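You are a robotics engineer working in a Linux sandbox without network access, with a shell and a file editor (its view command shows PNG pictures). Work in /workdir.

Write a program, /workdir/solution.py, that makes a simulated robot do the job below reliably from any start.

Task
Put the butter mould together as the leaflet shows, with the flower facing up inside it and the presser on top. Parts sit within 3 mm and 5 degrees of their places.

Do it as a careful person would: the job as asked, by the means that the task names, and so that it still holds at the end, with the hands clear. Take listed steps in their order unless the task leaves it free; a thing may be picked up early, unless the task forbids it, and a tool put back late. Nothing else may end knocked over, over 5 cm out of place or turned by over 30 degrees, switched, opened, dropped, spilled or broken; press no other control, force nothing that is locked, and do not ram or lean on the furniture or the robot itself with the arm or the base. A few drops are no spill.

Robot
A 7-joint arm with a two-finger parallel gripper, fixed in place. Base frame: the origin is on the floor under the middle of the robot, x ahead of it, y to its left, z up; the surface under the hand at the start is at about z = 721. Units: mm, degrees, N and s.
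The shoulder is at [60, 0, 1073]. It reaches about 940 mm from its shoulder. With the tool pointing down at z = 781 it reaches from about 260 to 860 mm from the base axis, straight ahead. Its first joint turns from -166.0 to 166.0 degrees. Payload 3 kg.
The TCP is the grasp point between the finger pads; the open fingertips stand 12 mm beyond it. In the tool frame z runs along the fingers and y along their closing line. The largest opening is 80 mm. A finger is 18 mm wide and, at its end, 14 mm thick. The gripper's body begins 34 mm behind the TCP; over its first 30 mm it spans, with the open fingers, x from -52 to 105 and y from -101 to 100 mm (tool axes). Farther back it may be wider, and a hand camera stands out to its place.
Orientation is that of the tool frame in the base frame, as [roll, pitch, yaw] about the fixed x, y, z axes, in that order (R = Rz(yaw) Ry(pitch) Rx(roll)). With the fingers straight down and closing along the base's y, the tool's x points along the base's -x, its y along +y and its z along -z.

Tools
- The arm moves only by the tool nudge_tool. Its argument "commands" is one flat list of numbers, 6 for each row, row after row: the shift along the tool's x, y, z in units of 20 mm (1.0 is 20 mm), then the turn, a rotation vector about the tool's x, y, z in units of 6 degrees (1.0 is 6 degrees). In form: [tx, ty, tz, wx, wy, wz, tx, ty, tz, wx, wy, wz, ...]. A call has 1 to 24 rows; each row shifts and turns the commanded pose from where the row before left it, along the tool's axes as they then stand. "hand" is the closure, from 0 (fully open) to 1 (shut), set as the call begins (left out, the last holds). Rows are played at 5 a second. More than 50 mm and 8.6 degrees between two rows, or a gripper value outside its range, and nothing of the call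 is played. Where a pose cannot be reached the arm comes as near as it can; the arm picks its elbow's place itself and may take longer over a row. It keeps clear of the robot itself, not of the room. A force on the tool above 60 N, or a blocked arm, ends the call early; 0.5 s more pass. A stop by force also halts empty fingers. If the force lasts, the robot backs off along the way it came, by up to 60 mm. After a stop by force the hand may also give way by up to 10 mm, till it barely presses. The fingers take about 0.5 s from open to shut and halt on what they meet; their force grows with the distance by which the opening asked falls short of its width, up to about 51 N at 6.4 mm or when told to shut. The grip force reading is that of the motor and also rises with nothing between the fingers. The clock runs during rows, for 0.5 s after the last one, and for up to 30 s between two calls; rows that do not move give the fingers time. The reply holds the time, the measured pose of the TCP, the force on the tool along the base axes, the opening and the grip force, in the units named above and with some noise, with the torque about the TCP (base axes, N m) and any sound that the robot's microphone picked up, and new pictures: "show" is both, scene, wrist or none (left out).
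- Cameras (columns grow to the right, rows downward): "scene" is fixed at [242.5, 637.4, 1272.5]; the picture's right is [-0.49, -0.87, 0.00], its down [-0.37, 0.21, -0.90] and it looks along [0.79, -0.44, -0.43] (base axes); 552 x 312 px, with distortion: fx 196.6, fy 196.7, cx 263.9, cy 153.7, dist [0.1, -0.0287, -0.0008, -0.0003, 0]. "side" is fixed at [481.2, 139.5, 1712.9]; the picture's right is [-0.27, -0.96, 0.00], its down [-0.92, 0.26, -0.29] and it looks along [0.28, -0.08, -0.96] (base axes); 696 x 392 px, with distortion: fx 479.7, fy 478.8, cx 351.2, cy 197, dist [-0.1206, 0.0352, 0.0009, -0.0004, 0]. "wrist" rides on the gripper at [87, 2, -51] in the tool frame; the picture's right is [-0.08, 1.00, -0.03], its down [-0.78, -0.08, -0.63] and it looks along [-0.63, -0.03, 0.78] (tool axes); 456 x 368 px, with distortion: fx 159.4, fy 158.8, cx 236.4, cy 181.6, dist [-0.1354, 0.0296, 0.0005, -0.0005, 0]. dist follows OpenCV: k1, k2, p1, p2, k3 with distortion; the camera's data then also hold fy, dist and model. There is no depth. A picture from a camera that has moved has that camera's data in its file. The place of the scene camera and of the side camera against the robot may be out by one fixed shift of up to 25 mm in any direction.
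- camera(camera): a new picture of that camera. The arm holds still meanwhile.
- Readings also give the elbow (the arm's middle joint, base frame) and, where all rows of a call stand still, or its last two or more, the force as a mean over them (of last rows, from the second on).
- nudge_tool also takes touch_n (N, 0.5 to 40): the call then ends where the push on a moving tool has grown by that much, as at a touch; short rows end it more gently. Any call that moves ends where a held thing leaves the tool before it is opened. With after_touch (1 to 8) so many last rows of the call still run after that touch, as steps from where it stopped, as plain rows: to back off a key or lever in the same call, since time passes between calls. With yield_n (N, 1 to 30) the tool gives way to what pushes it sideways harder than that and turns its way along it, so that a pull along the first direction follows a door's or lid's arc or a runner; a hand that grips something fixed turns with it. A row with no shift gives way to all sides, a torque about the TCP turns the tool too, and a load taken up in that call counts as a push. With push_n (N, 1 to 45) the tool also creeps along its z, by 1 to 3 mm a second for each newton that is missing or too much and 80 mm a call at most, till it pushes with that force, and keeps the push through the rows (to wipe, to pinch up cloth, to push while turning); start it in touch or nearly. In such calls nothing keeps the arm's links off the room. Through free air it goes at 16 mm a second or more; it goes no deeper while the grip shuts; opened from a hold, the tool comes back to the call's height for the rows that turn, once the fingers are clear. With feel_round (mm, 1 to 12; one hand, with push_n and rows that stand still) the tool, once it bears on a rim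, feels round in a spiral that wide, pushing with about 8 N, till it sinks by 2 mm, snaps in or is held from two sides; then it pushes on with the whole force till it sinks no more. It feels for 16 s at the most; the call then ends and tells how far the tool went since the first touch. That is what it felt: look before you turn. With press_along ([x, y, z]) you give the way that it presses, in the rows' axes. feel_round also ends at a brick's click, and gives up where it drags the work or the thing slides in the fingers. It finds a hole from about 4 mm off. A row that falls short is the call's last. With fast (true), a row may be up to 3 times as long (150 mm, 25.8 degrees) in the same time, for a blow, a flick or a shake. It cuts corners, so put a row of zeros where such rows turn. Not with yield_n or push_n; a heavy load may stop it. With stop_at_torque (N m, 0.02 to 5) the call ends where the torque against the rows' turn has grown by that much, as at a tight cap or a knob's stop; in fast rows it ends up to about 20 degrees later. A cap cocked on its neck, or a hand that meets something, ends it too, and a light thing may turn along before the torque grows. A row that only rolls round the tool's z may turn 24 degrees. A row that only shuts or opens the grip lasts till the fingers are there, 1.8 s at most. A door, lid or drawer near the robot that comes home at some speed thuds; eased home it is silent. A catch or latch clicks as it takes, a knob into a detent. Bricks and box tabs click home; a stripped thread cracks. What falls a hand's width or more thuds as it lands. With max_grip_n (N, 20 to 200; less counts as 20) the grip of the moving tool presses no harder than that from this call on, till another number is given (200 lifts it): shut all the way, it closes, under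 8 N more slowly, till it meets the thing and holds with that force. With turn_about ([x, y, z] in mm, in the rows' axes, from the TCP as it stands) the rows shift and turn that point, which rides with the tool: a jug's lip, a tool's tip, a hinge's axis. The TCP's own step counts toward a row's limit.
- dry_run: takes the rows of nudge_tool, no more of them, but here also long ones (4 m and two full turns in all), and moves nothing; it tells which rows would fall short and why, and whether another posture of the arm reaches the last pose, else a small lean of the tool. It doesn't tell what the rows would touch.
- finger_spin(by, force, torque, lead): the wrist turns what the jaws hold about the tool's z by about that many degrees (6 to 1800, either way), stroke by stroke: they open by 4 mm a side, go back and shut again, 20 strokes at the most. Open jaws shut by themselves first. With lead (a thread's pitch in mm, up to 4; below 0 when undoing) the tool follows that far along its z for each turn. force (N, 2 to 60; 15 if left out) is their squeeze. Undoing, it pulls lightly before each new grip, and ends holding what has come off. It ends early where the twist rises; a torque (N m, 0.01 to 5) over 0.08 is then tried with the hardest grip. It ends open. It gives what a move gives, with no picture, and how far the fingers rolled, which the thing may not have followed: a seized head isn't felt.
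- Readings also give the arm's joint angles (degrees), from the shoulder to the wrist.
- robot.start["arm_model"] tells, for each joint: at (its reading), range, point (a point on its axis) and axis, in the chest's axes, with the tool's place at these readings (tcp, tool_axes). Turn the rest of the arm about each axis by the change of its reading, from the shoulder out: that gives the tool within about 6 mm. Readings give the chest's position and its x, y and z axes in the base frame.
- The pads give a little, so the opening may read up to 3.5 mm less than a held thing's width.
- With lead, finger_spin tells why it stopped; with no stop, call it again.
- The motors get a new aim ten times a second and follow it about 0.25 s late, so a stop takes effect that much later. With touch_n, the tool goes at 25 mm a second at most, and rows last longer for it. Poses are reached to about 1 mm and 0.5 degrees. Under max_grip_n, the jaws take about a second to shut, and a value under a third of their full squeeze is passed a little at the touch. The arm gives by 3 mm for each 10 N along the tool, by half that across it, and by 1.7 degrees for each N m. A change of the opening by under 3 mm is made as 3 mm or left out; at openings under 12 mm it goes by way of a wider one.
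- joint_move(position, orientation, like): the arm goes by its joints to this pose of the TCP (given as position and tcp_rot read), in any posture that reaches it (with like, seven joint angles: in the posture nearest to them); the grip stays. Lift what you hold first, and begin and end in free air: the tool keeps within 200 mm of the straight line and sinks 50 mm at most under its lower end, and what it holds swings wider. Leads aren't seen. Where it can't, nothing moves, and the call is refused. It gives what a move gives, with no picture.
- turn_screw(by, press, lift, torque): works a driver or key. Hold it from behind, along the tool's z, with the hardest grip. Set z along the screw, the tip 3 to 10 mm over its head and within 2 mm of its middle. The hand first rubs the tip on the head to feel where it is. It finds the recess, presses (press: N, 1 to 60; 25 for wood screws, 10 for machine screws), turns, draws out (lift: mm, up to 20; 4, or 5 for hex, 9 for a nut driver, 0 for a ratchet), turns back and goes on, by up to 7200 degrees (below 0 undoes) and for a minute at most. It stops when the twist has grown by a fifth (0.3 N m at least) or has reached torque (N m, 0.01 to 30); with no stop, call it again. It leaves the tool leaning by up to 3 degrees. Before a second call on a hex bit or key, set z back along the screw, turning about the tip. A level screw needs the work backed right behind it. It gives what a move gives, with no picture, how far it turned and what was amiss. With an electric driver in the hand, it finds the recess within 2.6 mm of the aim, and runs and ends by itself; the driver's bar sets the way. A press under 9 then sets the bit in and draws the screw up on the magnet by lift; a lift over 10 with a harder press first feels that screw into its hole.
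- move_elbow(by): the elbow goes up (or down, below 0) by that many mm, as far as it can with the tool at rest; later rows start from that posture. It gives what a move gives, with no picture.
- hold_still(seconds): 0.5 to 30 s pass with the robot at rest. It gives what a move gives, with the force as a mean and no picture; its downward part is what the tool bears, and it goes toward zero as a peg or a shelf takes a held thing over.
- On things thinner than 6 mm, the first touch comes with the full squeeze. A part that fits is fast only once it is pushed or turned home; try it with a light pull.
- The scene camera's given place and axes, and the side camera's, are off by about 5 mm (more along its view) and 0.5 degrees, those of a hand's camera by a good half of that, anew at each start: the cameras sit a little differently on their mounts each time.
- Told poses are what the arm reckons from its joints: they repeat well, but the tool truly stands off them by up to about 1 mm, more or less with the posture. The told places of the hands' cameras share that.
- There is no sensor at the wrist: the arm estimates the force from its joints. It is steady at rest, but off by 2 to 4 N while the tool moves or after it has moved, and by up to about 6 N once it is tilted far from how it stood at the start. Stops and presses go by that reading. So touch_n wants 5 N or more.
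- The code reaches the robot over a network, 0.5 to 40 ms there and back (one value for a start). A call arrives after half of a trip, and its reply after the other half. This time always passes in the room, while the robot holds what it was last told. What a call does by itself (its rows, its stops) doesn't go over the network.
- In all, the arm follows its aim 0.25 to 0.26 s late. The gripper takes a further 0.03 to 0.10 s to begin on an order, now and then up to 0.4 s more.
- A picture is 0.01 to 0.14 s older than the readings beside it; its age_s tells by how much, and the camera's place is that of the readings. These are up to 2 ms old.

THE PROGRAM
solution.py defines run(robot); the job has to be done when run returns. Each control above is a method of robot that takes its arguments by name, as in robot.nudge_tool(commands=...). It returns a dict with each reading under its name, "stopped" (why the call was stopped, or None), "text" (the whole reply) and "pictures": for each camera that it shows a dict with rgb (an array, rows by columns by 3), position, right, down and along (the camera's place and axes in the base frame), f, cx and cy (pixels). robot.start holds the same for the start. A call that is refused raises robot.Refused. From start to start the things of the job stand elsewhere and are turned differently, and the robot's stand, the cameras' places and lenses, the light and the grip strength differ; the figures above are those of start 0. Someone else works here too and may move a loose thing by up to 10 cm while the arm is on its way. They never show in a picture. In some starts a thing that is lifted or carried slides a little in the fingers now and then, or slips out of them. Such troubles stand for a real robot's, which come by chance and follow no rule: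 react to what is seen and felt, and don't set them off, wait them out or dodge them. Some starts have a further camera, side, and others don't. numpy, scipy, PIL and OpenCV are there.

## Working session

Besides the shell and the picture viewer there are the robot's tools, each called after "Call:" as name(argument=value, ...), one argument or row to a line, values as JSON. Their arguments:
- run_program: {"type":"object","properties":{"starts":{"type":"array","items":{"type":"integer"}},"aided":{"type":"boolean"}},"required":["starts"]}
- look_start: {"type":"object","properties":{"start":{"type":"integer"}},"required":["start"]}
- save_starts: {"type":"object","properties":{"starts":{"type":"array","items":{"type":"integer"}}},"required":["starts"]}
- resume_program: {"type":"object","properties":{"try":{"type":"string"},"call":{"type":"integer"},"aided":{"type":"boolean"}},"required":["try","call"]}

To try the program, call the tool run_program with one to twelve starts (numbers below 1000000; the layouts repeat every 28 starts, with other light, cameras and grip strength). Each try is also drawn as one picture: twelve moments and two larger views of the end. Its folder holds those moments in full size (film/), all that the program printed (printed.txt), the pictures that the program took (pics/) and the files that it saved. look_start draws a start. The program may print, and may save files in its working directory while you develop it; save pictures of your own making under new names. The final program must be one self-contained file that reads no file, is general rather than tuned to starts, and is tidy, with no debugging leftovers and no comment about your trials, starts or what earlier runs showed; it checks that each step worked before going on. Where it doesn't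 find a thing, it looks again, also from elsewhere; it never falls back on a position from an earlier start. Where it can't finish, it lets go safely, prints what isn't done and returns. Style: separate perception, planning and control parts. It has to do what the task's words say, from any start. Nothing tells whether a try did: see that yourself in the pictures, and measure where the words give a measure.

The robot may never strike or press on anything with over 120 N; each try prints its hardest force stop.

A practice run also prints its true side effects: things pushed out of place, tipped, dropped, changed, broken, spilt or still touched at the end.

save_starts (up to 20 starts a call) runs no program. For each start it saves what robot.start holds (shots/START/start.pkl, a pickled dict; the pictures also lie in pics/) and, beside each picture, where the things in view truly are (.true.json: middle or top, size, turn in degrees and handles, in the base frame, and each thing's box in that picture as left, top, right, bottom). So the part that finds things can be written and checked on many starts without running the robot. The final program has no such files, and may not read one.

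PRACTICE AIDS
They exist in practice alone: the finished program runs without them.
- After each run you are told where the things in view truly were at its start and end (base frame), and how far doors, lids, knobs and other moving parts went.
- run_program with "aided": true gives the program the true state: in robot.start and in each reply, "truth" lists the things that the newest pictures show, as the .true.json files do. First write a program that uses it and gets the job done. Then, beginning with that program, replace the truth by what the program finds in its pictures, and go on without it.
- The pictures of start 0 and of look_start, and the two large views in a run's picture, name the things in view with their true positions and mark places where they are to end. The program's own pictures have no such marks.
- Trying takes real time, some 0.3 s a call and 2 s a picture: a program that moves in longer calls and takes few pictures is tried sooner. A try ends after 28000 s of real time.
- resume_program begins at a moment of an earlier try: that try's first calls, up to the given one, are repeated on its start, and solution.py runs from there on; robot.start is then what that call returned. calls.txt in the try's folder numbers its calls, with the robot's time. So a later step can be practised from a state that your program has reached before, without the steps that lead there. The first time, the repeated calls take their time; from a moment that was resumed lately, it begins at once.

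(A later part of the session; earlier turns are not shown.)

View /workdir/v/a.png

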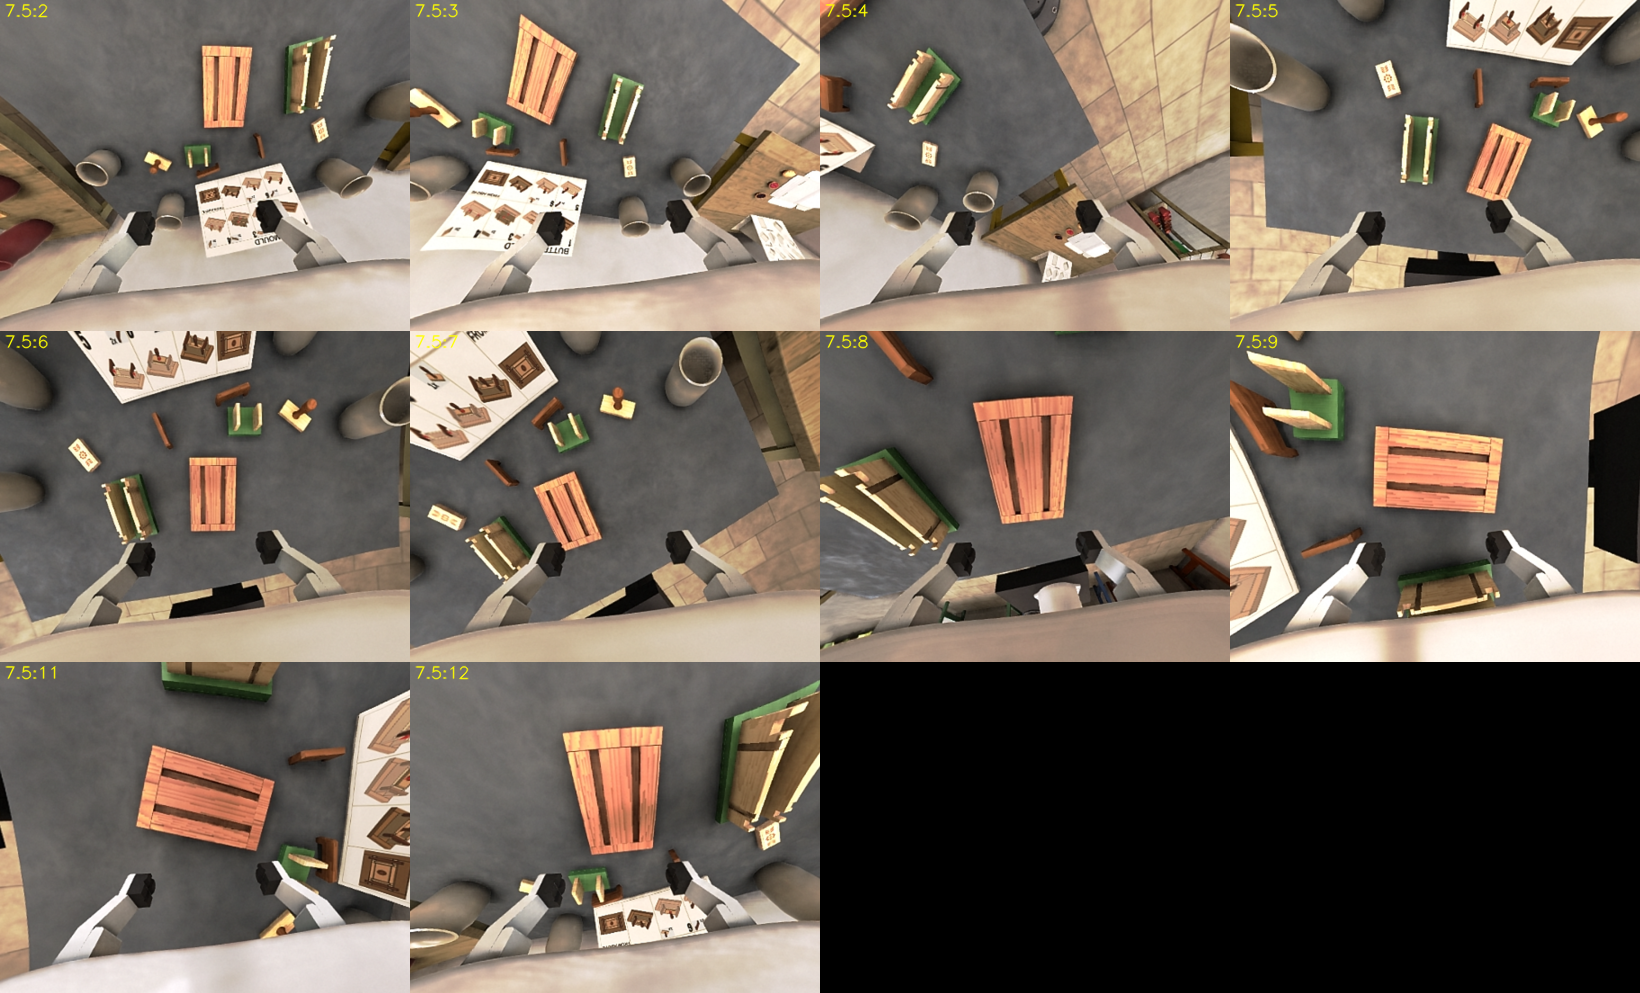

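```bash
cd /workdir && ls && wc -l src/*.py dev/*.py && cat build.sh && cat src/00_head.py src/10_kit.py
```

```text
build.sh
dev
pics
runs
shots
solution.py
src
start0
tr.py
v
   200 src/00_head.py
   131 src/10_kit.py
   279 src/20_view.py
   103 src/30_find.py
    33 src/35_scene.py
   180 src/40_plan.py
    82 src/50_arm.py
   129 src/60_job.py
  1137 dev/S.py
    11 dev/cal.py
    18 dev/col.py
    10 dev/dims.py
    32 dev/dims2.py
    52 dev/faces.py
     9 dev/geo.py
    12 dev/held.py
    46 dev/lib0.py
    18 dev/rect.py
    11 dev/sheet.py
    16 dev/show.py
    14 dev/slide.py
    46 dev/tools.py
    46 dev/wrap_log.py
    46 dev/wrap_truth.py
  2661 total
#!/bin/bash
cd /workdir; cat src/*.py > solution.py; for w in "$@"; do cat dev/wrap_$w.py >> solution.py; done; python3 -c "import ast;ast.parse(open('solution.py').read())"; wc -l solution.py
"""Puts the butter mould together in the leaflet's order: flower plate, sides, ends, yokes, presser.

Perception fits models of the parts to the wrist camera's pictures, planning chooses grips, views
and paths that are in reach and clear of things, and control moves the arm and checks each step.
Lengths are in mm and angles in degrees; poses are 4 x 4 matrices in the base frame.
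"""
from collections import namedtuple
from functools import cached_property

import cv2
import numpy as np
from scipy.spatial import ConvexHull
from scipy.spatial.transform import Rotation

# ======================================================================================
# Geometry
# ======================================================================================

X, Y, Z = np.eye(3)
WOOD, BROWN, GREEN, PAPER, TABLE = range(5)


def twist(six):
    """The pose of a shift and a rotation vector, or one for each row of them."""
    six = np.asarray(six, float)
    poses = np.zeros(six.shape[:-1] + (4, 4))
    poses[..., :3, :3] = Rotation.from_rotvec(six[..., 3:], degrees=True).as_matrix()
    poses[..., :3, 3], poses[..., 3, 3] = six[..., :3], 1
    return poses


def shift(x=0.0, y=0.0, z=0.0):
    return twist(np.stack(np.broadcast_arrays(x, y, z, 0, 0, 0), -1))


def turn(vectors):
    return twist(np.concatenate([np.zeros_like(vectors), vectors], -1))


def turn_of(pose):
    return Rotation.from_matrix(pose[..., :3, :3]).as_rotvec(degrees=True)


inverse = np.linalg.inv


def apply(poses, points):
    """The points moved by a pose, or by each of many."""
    moved = np.asarray(points) @ np.swapaxes(poses[..., :3, :3], -1, -2)
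    return moved + (poses[:3, 3] if poses.ndim == 2 else poses[:, None, :3, 3])


def combined(first, second):
    """Each of the first poses times each of the second."""
    return (np.reshape(first, (-1, 1, 4, 4)) @ np.reshape(second, (-1, 4, 4))).reshape(-1, 4, 4)


def raised(poses, by):
    return shift(z=by) @ poses


def dot(a, b):
    return (a * b).sum(-1)


def across(vectors, axes):
    """The direction of the vectors' share that is square to the axes."""
    return unit(vectors - axes * dot(vectors, axes)[..., None])


def ramp(values, zero, one):
    return np.clip((values - zero) / (one - zero), 0, 1)


def unit(vectors):
    return vectors / (np.linalg.norm(vectors, axis=-1, keepdims=True) + 1e-12)


def bearing(vector):
    return np.degrees(np.arctan2(vector[1], vector[0]))


def direction(angle):
    return np.array([np.cos(np.radians(angle)), np.sin(np.radians(angle)), 0.0])


def wrap(angle):
    return (angle + 180) % 360 - 180


def angle_between(a, b):
    return np.degrees(np.arccos(np.clip(a @ b, -1, 1)))


def swing(a, b):
    """The rotation vector of the least turn that takes direction a to direction b."""
    return unit(np.cross(a, b)) * angle_between(a, b)


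def apart(a, b):
    """The distance and the angle between two poses."""
    return np.linalg.norm(a[:3, 3] - b[:3, 3]), np.linalg.norm(turn_of(inverse(a) @ b))


def grid(*axes):
    return np.stack(np.meshgrid(*axes, indexing="ij"), -1).reshape(-1, len(axes)).astype(float)


def steps(reach, step):
    count = int(round(reach / step))
    return np.arange(-count, count + 1) * step


class Solid:
    """A convex piece of a shape."""

    def __init__(self, corners, colour=WOOD):
        self.corners, self.colour = np.asarray(corners, float), colour
        self.hull = ConvexHull(self.corners)
        self.planes = np.unique(self.hull.equations.round(5) + 0.0, axis=0)

    def distance(self, points):
        """About how far the points lie outside; negative inside."""
        return (self.planes[:, :3] @ points.T + self.planes[:, 3:]).max(0)

    def edges(self):
        """Each edge's two ends, and the normals of its two faces."""
        normals = self.hull.equations[:, :3]
        for i, neighbours in enumerate(self.hull.neighbors):
            for k, j in enumerate(neighbours):
                if i < j and normals[i] @ normals[j] < 0.9999:
                    yield *self.corners[np.delete(self.hull.simplices[i], k)], normals[i], normals[j]

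    def entry(self, eye, points):
        """At what share of the way from the eye to each point this piece begins; 1 where it isn't in the way."""
        at_eye = (self.planes[:, :3] @ eye + self.planes[:, 3])[:, None]
        at_point = self.planes[:, :3] @ points.T + self.planes[:, 3:]
        crossing = at_eye / (at_eye - at_point + 1e-12)
        enters = np.where(at_eye >= at_point, crossing, 0).max(0, initial=0)
        leaves = np.where(at_eye < at_point, crossing, 1).min(0, initial=1)
        return np.where(enters < leaves, enters, 1.0)


class Shape:
    """A union of convex pieces, with points spread along its true edges and over its faces."""

    EDGE_STEP = 2.5

    def __init__(self, solids, face_step=6.0):
        self.solids = solids
        corners = np.vstack([s.corners for s in solids])
        self.low, self.high = corners.min(0), corners.max(0)
        self.corners = corners[ConvexHull(corners).vertices]
        edges = [np.vstack([self._along(*edge) for edge in s.edges()]) for s in solids]
        self.points, self.tangents, self.normals_a, self.normals_b = np.split(np.vstack(edges), 4, axis=1)
        self.colours = np.repeat([s.colour for s in solids], [len(e) for e in edges])
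        faces = [self._over(s, face_step) for s in solids]
        self.skin, self.skin_normals = np.split(np.vstack(faces), 2, axis=1)
        self.skin_colours = np.repeat([s.colour for s in solids], [len(f) for f in faces])

    def distance(self, points):
        return np.min([s.distance(points) for s in self.solids], axis=0)

    def _along(self, start, end, a, b):
        count = max(1, int(round(np.linalg.norm(end - start) / self.EDGE_STEP)))
        points = start + np.outer((np.arange(count) + 0.5) / count, end - start)
        free = np.ones(count, bool)
        for own, other in ((a, b), (b, a)):
            free &= self.distance(points + 0.3 * across(other, own) - 0.01 * own) > 0
        return np.hstack([points, np.tile(np.r_[unit(end - start), a, b], (count, 1))])[free]

    def _over(self, solid, step):
        rows = []
        for plane in solid.planes:
            normal = plane[:3]
            corners = solid.corners[np.abs(solid.corners @ normal + plane[3]) < 0.02]
            first = across(np.eye(3)[np.argmin(np.abs(normal))], normal)
            axes = np.array([first, np.cross(normal, first)])
            flat = corners @ axes.T
            counts = np.maximum(1, np.round(np.ptp(flat, axis=0) / step))
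            share = grid(*[(np.arange(n) + 0.5) / n for n in counts])
            points = (flat.min(0) + share * np.ptp(flat, axis=0)) @ axes - normal * plane[3]
            points = points[(solid.distance(points) < 0.05) & (self.distance(points + 0.2 * normal) > 0.1)]
            rows.append(np.hstack([points, np.tile(normal, (len(points), 1))]))
        return np.vstack(rows)


def box(xs, ys, zs, colour=WOOD):
    return Solid(grid(xs, ys, zs), colour)


def slab(outline, half):
    """A convex outline in x and z, with a thickness along y."""
    return [(x, y, z) for x, z in outline for y in (-half, half)]


def lathe(profile, sides=20):
    """A convex profile of radius and height, turned about z."""
    return [r * direction(a) + z * Z for r, z in profile for a in np.arange(sides) * 360 / sides]

# ======================================================================================
# The kit and the hand. A part's frame lies in its middle, x along it and z up. All of the
# kit shares one size factor, which is measured.
# ======================================================================================

def slotted_shape(length, width, height, slot_length, slot_y, slot_width, depth, colour):
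    """A block with two slots along it."""
    x, y, top = length / 2, width / 2, height / 2
    inner, outer, end, upper = slot_y - slot_width / 2, slot_y + slot_width / 2, slot_length / 2, (top - depth, top)
    solids = [box((-x, x), (-y, y), (-top, top - depth), colour), box((-end, end), (-inner, inner), upper, colour)]
    for s in (-1, 1):
        solids += [box((-end, end), (s * outer, s * y), upper, colour), box((s * end, s * x), (-y, y), upper, colour)]
    return Shape(solids, 8.0)


def side_shape():
    """A board with a notch near each end, and two upright grooves in its +y face."""
    solids = [box((-49.5, 49.5), (-6, 6), (-33, 33))]
    for s in (-1, 1):
        solids += [box((s * 49.5, s * 60.6), (-6, 1.5), (-33, 33)), box((s * 60.6, s * 67.3), (-6, 6), (-33, 33)),
                   box((s * 67.3, s * 82.6), (-6, 6), (-33, 21)), box((s * 82.6, s * 90), (-6, 6), (-33, 33))]
    return Shape(solids)


def end_shape():
    outline = [(a * x, b * z) for a in (-1, 1) for b in (-1, 1) for x, z in ((29, 26.2), (27.2, 28))]
    return Shape([Solid(slab(outline, 5))])


def yoke_shape():
    bar = [(s * x, z) for s in (-1, 1) for x, z in ((51, -4), (51, 16), (46, 21))]
    leg = [(37.6, -4), (51, -4), (51, -18.5), (48.5, -21), (39.3, -21), (37.6, -15)]
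    return Shape([Solid(slab(o, 6.8), BROWN) for o in (bar, leg, [(-x, z) for x, z in leg])], 5.0)


def presser_shape():
    return Shape([box((-48.8, 48.8), (-23.6, 23.6), (-41, -28)),
                  Solid(lathe([(9, -28), (9, 8)]), BROWN),
                  Solid(lathe([(9, 8), (13.8, 12), (13.8, 34), (8, 41)]), BROWN)])


SHAPES = {
    "board": slotted_shape(228.6, 138.9, 22, 182.5, 31, 14.5, 10, WOOD),
    "long stand": slotted_shape(200, 100, 18, 181.6, 30, 13, 12, GREEN),
    "short stand": slotted_shape(80, 100, 18, 59.6, 30, 11.1, 12, GREEN),
    "leaflet": Shape([box((-200, 200), (-1, 1), (-156, 156), PAPER)], 20.0),
    "plate": Shape([box((-48.8, 48.8), (-23.7, 23.7), (-8, 7.2))]),
    "side": side_shape(),
    "end": end_shape(),
    "yoke": yoke_shape(),
    "presser": presser_shape(),
}

ORDER = ("plate", "side", "side", "end", "end", "yoke", "yoke", "presser")
HALF_TURN = turn(180 * Z)
STANDS = {"side": "long stand", "end": "short stand"}
STAND_SLOT_Y, STAND_SLOT_FLOOR, STAND_SLOT_DEPTH = 30.0, -3.0, 12.0

# A part's place in the board's frame; its twin's place is half a turn round the board.
SEATS = {
    "plate": shift(z=19),
    "side": shift(0, -31, 34),
    "end": shift(55, 0, 39) @ turn(90 * Z),
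    "yoke": shift(75, 0, 60) @ turn(90 * Z),
    "presser": shift(z=68),
}
# How far above its place a part begins to go in.
ENTRIES = {"plate": 0.0, "side": 10.0, "end": 56.0, "yoke": 17.0, "presser": 40.0}

# Where the fingers can take a part: the closing line, the width there, and the points between the pads.
HOLDS = {
    "plate": [(Y, 48, grid(steps(39, 13), [0], [0])), (Z, 16, grid([-36, 0, 36], [-12, 0, 12], [0]))],
    "side": [(Y, 12, grid(steps(38, 19), [0], [-19, 19])), (Y, 12, grid([-76, 76], [0], [-20, 10])),
             (Z, 66, grid([-55, -30, 0, 30, 55], [0], [0]))],
    "end": [(Y, 10, grid([-16, 0, 16], [0], [-15, 0, 15])), (X, 58, grid([0], [0], [-17, 0, 17])),
            (Z, 56, grid([-17, 0, 17], [0], [0]))],
    "yoke": [(Y, 14, grid(steps(42, 14), [0], [9])), (Y, 14, grid([-44, 44], [0], [-9])),
             (Z, 25, grid([-25, 0, 25], [0], [8.5])), (Z, 42, grid([-43, 43], [0], [0]))],
    "presser": [(direction(a), 27.6, grid([0], [0], [24])) for a in range(0, 180, 15)],
}

FINGERTIP, WIDEST_GAP = 12.0, 80.0
PALM = box((-36, 36), (-104, 104), (-110, -34))
DOWN = turn(180 * Y)


def finger_solids(gap):
    """The two fingers in the tool frame."""
    tip = [(x, y, z) for x in (-9, 9) for y, z in ((0, FINGERTIP), (14, FINGERTIP), (0, -8), (16, -8))]
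    root = [(x, y, z) for x in (-11, 11) for y, z in ((0, -8), (16, -8), (0, -36), (28, -26), (28, -36))]
    return [Solid([(x, s * (y + gap / 2), z) for x, y, z in piece]) for s in (-1, 1) for piece in (tip, root)]


def hand_solids(camera):
    """What follows behind the fingers in the tool frame: the palm, the camera on its bracket, and the wrist."""
    x, y, _ = camera
    return [box((-33, 33), (-102, 102), (-105, -34)), box((-52, x + 20), (y - 25, y + 25), (-105, -34)),
            Solid(lathe([(60, -105), (60, -290)], 12))]


class Body:
    """A thing on the table. Its pose is in the base frame, or in the tool frame while it is held."""

    def __init__(self, kind, pose, size):
        self.kind, self.shape, self.pose, self.size = kind, SHAPES[kind], pose, size
        self.held = False

    def at(self, pose):
        return Body(self.kind, pose, self.size)

    def pose_in(self, view):
        return view.tool @ self.pose if self.held else self.pose

    @property
    def middle(self):
        return self.pose[:3, 3]

    @property
    def half(self):
        return -self.shape.low * self.size

    def corners(self):
        return apply(self.pose, self.shape.corners * self.size)

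    def cloud(self):
        """Points all over its surface."""
        return apply(self.pose, np.vstack([self.shape.points[::2], self.shape.skin]) * self.size)

    def distance(self, points):
        return self.shape.distance(apply(inverse(self.pose), points) / self.size) * self.size
```

```bash
cd /workdir && cat src/20_view.py src/30_find.py src/35_scene.py
```

```text
# ======================================================================================
# Perception
# ======================================================================================

FAR = 3000.0


def tool_pose(reply):
    pose = shift(*reply["position"])
    pose[:3, :3] = Rotation.from_euler("xyz", reply["tcp_rot"], degrees=True).as_matrix()
    return pose


def camera_pose(picture):
    pose = shift(*picture["position"])
    axes = np.column_stack([picture["right"], picture["down"], picture["along"]])
    pose[:3, :3] = Rotation.from_matrix(axes).as_matrix()
    return pose


def sample(image, pixels):
    """The image's values between its pixels."""
    flat = np.asarray(pixels, np.float32).reshape(-1, 2)
    rows = np.resize(flat, (len(flat) // 1024 + 1, 1024, 2))
    values = cv2.remap(image, rows, None, cv2.INTER_LINEAR, borderMode=cv2.BORDER_REPLICATE)
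    return values.reshape((-1,) + image.shape[2:])[:len(flat)].reshape(pixels.shape[:-1] + image.shape[2:])


class Lens:
    """The wrist camera: its optics, its told place on the tool, and how far it truly sits from that."""

    def __init__(self, reply):
        picture = reply["pictures"]["wrist"]
        self.focal = np.array([picture["f"], picture.get("fy", picture["f"])])
        self.centre = np.array([picture["cx"], picture["cy"]])
        self.distortion = np.asarray(picture.get("dist", np.zeros(5)), float)
        self.extent = np.array(picture["rgb"].shape[1::-1])
        self.told = inverse(tool_pose(reply)) @ camera_pose(picture)
        self.error, self.grey = np.eye(4), None
        pixels = np.stack(np.meshgrid(*map(np.arange, self.extent)), -1)
        flat = (pixels - self.centre) / self.focal
        for _ in range(40):
            flat = np.clip(flat + 0.5 * (pixels - self._distort(flat)) / self.focal, -3, 3)
        self.rays = np.dstack([flat, np.ones(flat.shape[:2])])
        solved = np.linalg.norm(pixels - self._distort(flat), axis=-1) < 0.5
        self.widest = min(np.linalg.norm(flat[solved], axis=-1).max(), 1.7)

    @property
    def mount(self):
        return self.told @ self.error

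    def _distort(self, flat):
        k1, k2, p1, p2, k3 = self.distortion
        x, y = flat[..., 0], flat[..., 1]
        r = x * x + y * y
        gain = 1 + r * (k1 + r * (k2 + r * k3))
        bent = np.stack([x * gain + 2 * p1 * x * y + p2 * (r + 2 * x * x),
                         y * gain + 2 * p2 * x * y + p1 * (r + 2 * y * y)], -1)
        return bent * self.focal + self.centre

    def project(self, points):
        """The pixels of points in the camera's frame, and which of them are in the picture."""
        flat = np.clip(points[..., :2] / np.maximum(points[..., 2:], 1.0), -3, 3)
        pixels = self._distort(flat)
        inside = ((pixels > 2) & (pixels < self.extent - 3)).all(-1)
        return pixels, inside & (points[..., 2] > 10) & ((flat ** 2).sum(-1) < self.widest ** 2)


class View:
    """A wrist picture, with where the hand was."""

    def __init__(self, reply, lens):
        picture = reply["pictures"]["wrist"]
        self.lens, self.tool, self.told = lens, tool_pose(reply), camera_pose(picture)
        self.rgb = cv2.GaussianBlur(np.asarray(picture["rgb"], np.float32), (0, 0), 0.5)
        self.hand = finger_solids(reply["finger_gap"]) + [PALM]

    @property
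    def camera(self):
        return self.told @ self.lens.error

    @property
    def eye(self):
        return self.camera[:3, 3]

    def project(self, points):
        return self.lens.project(apply(inverse(self.camera), points))

    def free_way(self, points, bodies):
        """The share of the way to each point that is free of the hand and the bodies."""
        share = np.ones(len(points))
        eye, rays = self.eye, unit(points - self.eye)
        local = apply(inverse(self.tool), np.vstack([eye, points]))
        for solid in self.hand:
            share = np.minimum(share, solid.entry(local[0], local[1:]))
        for body in bodies:
            pose = body.pose_in(self)
            way = pose[:3, 3] - eye
            near = np.flatnonzero(way @ way - (rays @ way) ** 2 < body.half @ body.half)
            local = apply(inverse(pose), np.vstack([eye, points[near]])) / body.size
            for solid in body.shape.solids if len(near) else ():
                share[near] = np.minimum(share[near], solid.entry(local[0], local[1:]))
        return share

    def shows(self, points, bodies):
        """Which of the points are in the picture, and behind neither the hand nor the bodies."""
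        shown = self.project(points)[1]
        shown[shown] = self.free_way(points[shown], bodies) == 1
        return shown

    def depth(self, bodies):
        """A picture of how far it is to the hand or the nearest body."""
        rays = unit(self.lens.rays[1::3, 1::3]) * FAR
        share = self.free_way(apply(self.camera, rays.reshape(-1, 3)), bodies).reshape(rays.shape[:2])
        return np.kron(share * FAR, np.ones((3, 3))).astype(np.float32)

    @cached_property
    def tones(self):
        """Each pixel's brightness, red over green and green over blue: logarithms, against the table's."""
        red, green, blue = np.moveaxis(np.log((self.rgb + 6) / (self.lens.grey + 6)), -1, 0)
        return np.dstack([(red + green + blue) / 3, red - green, green - blue]).astype(np.float32)

    @cached_property
    def colours(self):
        """How much each pixel looks like WOOD, BROWN, GREEN, PAPER and TABLE."""
        light, red, yellow = np.moveaxis(self.tones, -1, 0)
        tint = np.abs(red) + np.abs(yellow)
        return np.array([np.maximum(ramp(red + yellow, 0.10, 0.22) * ramp(red, -0.08, 0), ramp(light, 0.6, 0.85)),
                         ramp(red, 0.12, 0.22) * ramp(light, 0.6, 0.3),
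                         ramp(red, -0.02, -0.09) * ramp(yellow, 0.12, 0.28),
                         ramp(light, 0.3, 0.5) * ramp(tint, 0.45, 0.3),
                         ramp(light, 0.45, 0.3) * ramp(tint, 0.22, 0.14)])


class Outline:
    """The edges of a body that a view should show, and where the view does show them."""

    def __init__(self, view, body, bodies):
        self.view, self.body = view, body
        shape, pose = body.shape, body.pose_in(view)
        to_eye = unit(apply(inverse(pose), view.eye) - shape.points * body.size)
        a, b = (to_eye * shape.normals_a).sum(1), (to_eye * shape.normals_b).sum(1)
        sharp = (shape.normals_a * shape.normals_b).sum(1) < 0.75
        rim = a * b < 0
        index = np.flatnonzero(rim | (sharp & (a > 0)))
        proud = apply(pose, shape.points[index] * body.size + 0.1 * (shape.normals_a + shape.normals_b)[index])
        index = index[view.shows(proud, [body] + [o for o in bodies if o is not body])]
        self.points, self.rim = shape.points[index], rim[index]
        pixels = self.pixels()
        along = view.project(apply(pose, (self.points + shape.tangents[index]) * body.size))[0] - pixels
        self.normals = unit(along) @ np.array([[0.0, 1.0], [-1.0, 0.0]])
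        self.worth = np.minimum(np.linalg.norm(along, axis=1), 1.5) * np.where(self.rim, 1.0, 0.5)
        self.worth *= self._distinctness(pixels, along)
        self.found, self.contrast = pixels, np.zeros(len(pixels))

    def _distinctness(self, pixels, along):
        """Less than 1 where another edge runs so close beside that the two blur into one."""
        if not len(pixels):
            return 1.0
        way = pixels[None] - pixels[:, None]
        across = np.abs(np.einsum("ijk,ik->ij", way, self.normals))
        level = np.abs(np.einsum("ijk,ik->ij", way, unit(along))) < 1.3 * np.linalg.norm(along, axis=1)[:, None]
        beside = level & (across < 2.6) & (np.abs(self.normals @ self.normals.T) > 0.9)
        return 1 / (1 + (np.where(beside, across, 0).max(1) / np.where(self.rim, 1.0, 0.4)) ** 2)

    def pixels(self):
        return self.view.project(apply(self.body.pose_in(self.view), self.points * self.body.size))[0]

    def measure(self, reach):
        """Looks across each edge, so many pixels far, for the likeliest step in colour."""
        pixels, offsets = self.pixels(), steps(reach + 1.5, 0.5)
        line = pixels[:, None] + offsets[:, None] * self.normals[:, None]
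        along = self.normals[:, None, ::-1] * (1, -1)
        colours = sum(sample(self.view.rgb, line + k * along) for k in (-1, 0, 1)) / 3
        slope = np.linalg.norm(colours[:, 3:] - colours[:, :-3], axis=-1) / 1.5
        offsets = (offsets[3:] + offsets[:-3]) / 2
        contrast = slope / (np.linalg.norm(colours[:, 3:] + colours[:, :-3], axis=-1) / 2 + 40)
        peak = (slope[:, 1:-1] >= slope[:, :-2]) & (slope[:, 1:-1] > slope[:, 2:])
        merit = peak * np.minimum(contrast[:, 1:-1], 0.3) * np.exp(-(offsets[1:-1] / reach) ** 2)
        row, best = np.arange(len(pixels)), merit.argmax(1) + 1
        before, here, after = slope[row, best - 1], slope[row, best], slope[row, best + 1]
        fine = np.clip(0.5 * (after - before) / (2 * here - before - after + 1e-6), -0.5, 0.5)
        self.found = pixels + (offsets[best] + 0.5 * fine)[:, None] * self.normals
        self.contrast = contrast[row, best] * peak[row, best - 1]

    def misses(self):
        return ((self.found - self.pixels()) * self.normals).sum(1)

    def slopes(self):
        """The edge points in the base frame, and by how many pixels each moves across its edge per mm."""
        points = apply(self.body.pose_in(self.view), self.points * self.body.size)
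        moved = self.view.project(points[:, None] + 0.01 * np.eye(3))[0] - self.view.project(points)[0][:, None]
        return points, np.einsum("ijk,ik->ij", moved, self.normals) / 0.01


def effect(frame, points, slopes):
    """How the edge points move in the picture with each shift along, and turn about, a frame's axes."""
    slopes = slopes @ frame[:3, :3]
    return np.hstack([slopes, np.radians(np.cross(apply(inverse(frame), points), slopes))])


def trust(outline, misses, reach):
    """The weight of each measured edge point."""
    return outline.worth * np.clip(outline.contrast / 0.12, 0, 1) ** 2 / (1 + (misses / (0.3 * reach)) ** 2) ** 2


def fit(views, group, bodies, freedom, reaches=(4, 3, 2, 1.5, 1.5), pivot=np.eye(4)):
    """Moves a group of bodies as one until its edges lie on those in the views.

    freedom says how far the first body may be off: three shifts and three turns, in its frame moved by pivot.
    """
    total, outlines, stale = np.zeros(6), [], True
    prior = np.diag(1 / np.square(freedom))
    for reach in reaches:
        if stale:
            outlines, drawn = [Outline(v, b, bodies) for v in views for b in group], total.copy()
            outlines = [o for o in outlines if len(o.points)]
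        for outline in outlines:
            outline.measure(reach)
        for _ in range(2):
            normal, pull = prior.copy(), -prior @ total
            for outline in outlines:
                rows, misses = effect(group[0].pose_in(outline.view) @ pivot, *outline.slopes()), outline.misses()
                weighted = rows.T * trust(outline, misses, reach)
                normal, pull = normal + weighted @ rows, pull + weighted @ misses
            step = np.linalg.solve(normal, pull)
            frame = group[0].pose @ pivot
            for body in group:
                body.pose = frame @ twist(step) @ inverse(frame) @ body.pose
            total += step
        stale = np.abs(total - drawn).max() > 1


def calibrate(views, bodies, reaches=(6, 4, 3, 2, 1.5, 1.5)):
    """Fits the camera's true mount, the kit's size, the table's height and the upright bodies' places together."""
    lens, count = views[0].lens, len(bodies)
    freedom = np.r_[[3, 3, 3, 0.4, 0.4, 0.4], 0.05, 20, [20, 20, 10] * count, [0.3, 0.3, 0.3, 0.04, 0.04, 0.04] * len(views)]
    prior, total = np.diag(1 / np.square(freedom)), np.zeros(len(freedom))
    for reach in reaches:
        outlines = [(i, j, Outline(v, b, bodies)) for i, v in enumerate(views) for j, b in enumerate(bodies)]
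        outlines = [entry for entry in outlines if len(entry[2].points)]
        for _, _, outline in outlines:
            outline.measure(reach)
        for _ in range(2):
            normal, pull = prior.copy(), -prior @ total
            for i, j, outline in outlines:
                (points, slopes), misses = outline.slopes(), outline.misses()
                growth = ((points - bodies[j].middle + bodies[j].half[2] * Z) * slopes).sum(1)
                rows = np.column_stack([-effect(views[i].camera, points, slopes), growth, slopes[:, 2],
                                        effect(bodies[j].pose, points, slopes)[:, (0, 1, 5)],
                                        -effect(views[i].tool, points, slopes)])
                own = np.r_[0:8, 8 + 3 * j + np.arange(3), 8 + 3 * count + 6 * i + np.arange(6)]
                weighted = rows.T * trust(outline, misses, reach)
                normal[np.ix_(own, own)] += weighted @ rows
                pull[own] += weighted @ misses
            step = np.linalg.solve(normal, pull)
            total += step
            lens.error = lens.error @ twist(step[:6])
            for body, (x, y, yaw) in zip(bodies, step[8:8 + 3 * count].reshape(-1, 3)):
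                body.pose = raised(body.pose @ shift(x, y) @ turn(yaw * Z), step[7] + step[6] * body.half[2])
                body.size *= 1 + step[6]
            for view, six in zip(views, step[8 + 3 * count:].reshape(-1, 6)):
                view.told = view.tool @ twist(six) @ inverse(view.tool) @ view.told
    return total


def agreement(views, body, bodies):
    """The share of a body's edges that the views show where they should be."""
    seen = due = 0.0
    for view in views:
        outline = Outline(view, body, bodies)
        if len(outline.points):
            outline.measure(2)
            worth = outline.worth * np.where(outline.rim, 1.0, 0.5)
            seen += worth @ ((np.abs(outline.misses()) < 1.2) & (outline.contrast > 0.045))
            due += worth.sum()
    return seen / (due + 2)


class Relief:
    """How high things stand at each place, in cells of a millimetre."""

    CORNER, CELLS = np.array([0, -900]), np.array([1300, 2000])

    def __init__(self, table, bodies):
        heights = np.full(self.CELLS, table, np.float32)
        self.table, self.widened = table, {0: heights}
        for body in bodies:
            eye = body.middle + 1e6 * Z
            for solid in body.shape.solids:
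                corners = self.cells(apply(body.pose, solid.corners * body.size))
                cells = grid(*[np.arange(c.min(), c.max() + 1) for c in corners]).astype(int)
                floor = np.column_stack([cells + self.CORNER + 0.5, np.full(len(cells), table)])
                local = apply(inverse(body.pose), np.vstack([eye, floor])) / body.size
                tops = eye[2] + solid.entry(local[0], local[1:]) * (table - eye[2])
                heights[tuple(cells.T)] = np.maximum(heights[tuple(cells.T)], tops)

    def cells(self, points):
        return tuple(np.clip((points[..., i] - self.CORNER[i]).astype(int), 0, self.CELLS[i] - 1) for i in (0, 1))

    def height(self, points, margin=0):
        """The highest thing within the margin of each point."""
        if margin not in self.widened:
            self.widened[margin] = cv2.dilate(self.widened[0], np.ones((2 * margin + 1,) * 2))
        return self.widened[margin][self.cells(points)]

    def clearance(self, poses, cloud, margin=0):
        """For each pose, how far the cloud could sink."""
        parts = np.split(poses, np.arange(1000, len(poses), 1000))
        return np.concatenate([(p[..., 2] - self.height(p, margin)).min(1) for p in (apply(part, cloud) for part in parts)])


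class Finder:
    """Rates and improves guesses of a body's pose, by the colours on both sides of its rim."""

    def __init__(self, views, body, bodies):
        self.views, self.body = views, body
        self.depths = [view.depth([other for other in bodies if other is not body]) for view in views]
        self.random = np.random.default_rng(0)
        self.probes = np.unique(np.linspace(0, len(body.shape.points) - 1, 400 if body.held else 150).astype(int))

    def rate(self, poses, blur=0.0):
        """For each pose, the share of the rim that the views bear out to within blur."""
        shares = []
        for some in np.split(poses, np.arange(1000, len(poses), 1000)):
            borne, due = sum(self._rim(view, depth, some, blur) for view, depth in zip(self.views, self.depths))
            shares.append(borne / (due + 4))
        return np.concatenate(shares)

    def _rim(self, view, depth, poses, blur):
        shape, lens = self.body.shape, view.lens
        points, a, b = shape.points[self.probes] * self.body.size, shape.normals_a[self.probes], shape.normals_b[self.probes]
        poses = inverse(view.camera) @ (view.tool @ poses if self.body.held else poses)
        eyes = -np.einsum("nji,nj->ni", poses[:, :3, :3], poses[:, :3, 3])
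        n, k = np.nonzero((eyes @ a.T - dot(points, a)) * (eyes @ b.T - dot(points, b)) < 0)
        rays = points[k] - eyes[n]
        far = np.sqrt(dot(rays, rays))
        out = np.cross(shape.tangents[self.probes][k], rays)
        length = np.sqrt(dot(out, out)) + 1e-9
        out *= (np.sign(dot(out, (a + b)[k])) * np.maximum(blur, 1.5 * far / lens.focal[0]) / length)[:, None]
        rays, out = (np.einsum("nij,nj->ni", poses[n, :3, :3], v) for v in (rays, out))
        (inner, inner_shown), (outer, outer_shown) = lens.project(rays - out), lens.project(rays + out)
        shown = inner_shown & outer_shown
        inner, outer = (tuple((pixels[shown] + 0.5).astype(int).T[::-1]) for pixels in (inner, outer))
        colour = shape.colours[self.probes][k[shown]]
        step = (view.tones[inner] - view.tones[outer]) * (1, 2, 2)
        evidence = view.colours[(colour, *inner)] * ramp(np.sqrt(dot(step, step)), 0.08, 0.45)
        evidence *= 1 - 0.35 * view.colours[(colour, *outer)] * (depth[outer] == FAR)
        weight = (length / far)[shown] * (depth[inner] > far[shown] - 4)
        return np.array([np.bincount(n[shown], w, len(poses)) for w in (weight * evidence, weight)])

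    def improve(self, poses, spread, blurs, pivot=np.eye(4), count=300):
        """The best pose that is found from these by random steps, which shrink with the blur."""
        for blur in blurs:
            best = poses[np.argsort(-self.rate(poses, blur))[:count // 25]]
            leaps = twist(self.random.normal(size=(count, 6)) * spread * blur / blurs[0])
            poses = np.vstack([best, np.resize(best, leaps.shape) @ pivot @ leaps @ inverse(pivot)])
        return poses[self.rate(poses, blurs[-1]).argmax()]


def carry(group, pose):
    """Moves a group of bodies as one, so that the first has this pose."""
    change = pose @ inverse(group[0].pose)
    for body in group:
        body.pose = change @ body.pose


def track(views, group, bodies, freedom, pivot=np.eye(4)):
    """Finds a group of bodies again near where it was. Returns how well the views bear out its first body."""
    first = group[0]
    finder, results = Finder(views, first, bodies), []
    for guess, bonus in ((first.pose, 0.04), (finder.improve(first.pose[None], 1.5 * np.array(freedom), (4, 3, 2, 1.2), pivot), 0)):
        if not results or max(apart(guess, results[0][2])) > 1.5:
            carry(group, guess)
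            fit(views, group, bodies, freedom, pivot=pivot)
            quality = (finder.rate(first.pose[None])[0] + agreement(views, first, bodies)) / 2
            results.append((quality + bonus, quality, first.pose))
    _, quality, pose = max(results, key=lambda result: result[0])
    carry(group, pose)
    return quality


class Scene:
    """What is known of the things on the table."""

    def __init__(self, lens):
        self.lens, self.bodies, self.mould = lens, [], []

    def all(self, kind):
        return [body for body in self.bodies if body.kind == kind]

    def loose(self, kind):
        return [body for body in self.all(kind) if body not in self.mould]

    @property
    def board(self):
        return self.mould[0]

    def relief(self, *left_out):
        return Relief(self.table, [body for body in self.bodies if body not in left_out and not body.held])

    def seats(self, kind):
        """The places of this kind of part in the board's frame, each in every way that the part fits it."""
        seat = SEATS[kind].copy()
        seat[:3, 3] *= self.board.size
        twins = [seat, HALF_TURN @ seat][:ORDER.count(kind)]
        return combined(twins, [np.eye(4)] if kind == "side" else [np.eye(4), HALF_TURN])

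    def misfit(self, part):
        """How a part lies off its nearest seat: three shifts and three turns, in its own frame."""
        offs = inverse(self.board.pose @ self.seats(part.kind)) @ part.pose
        offs = np.hstack([offs[:, :3, 3], turn_of(offs)])
        return offs[np.linalg.norm(offs, axis=1).argmin()]
```

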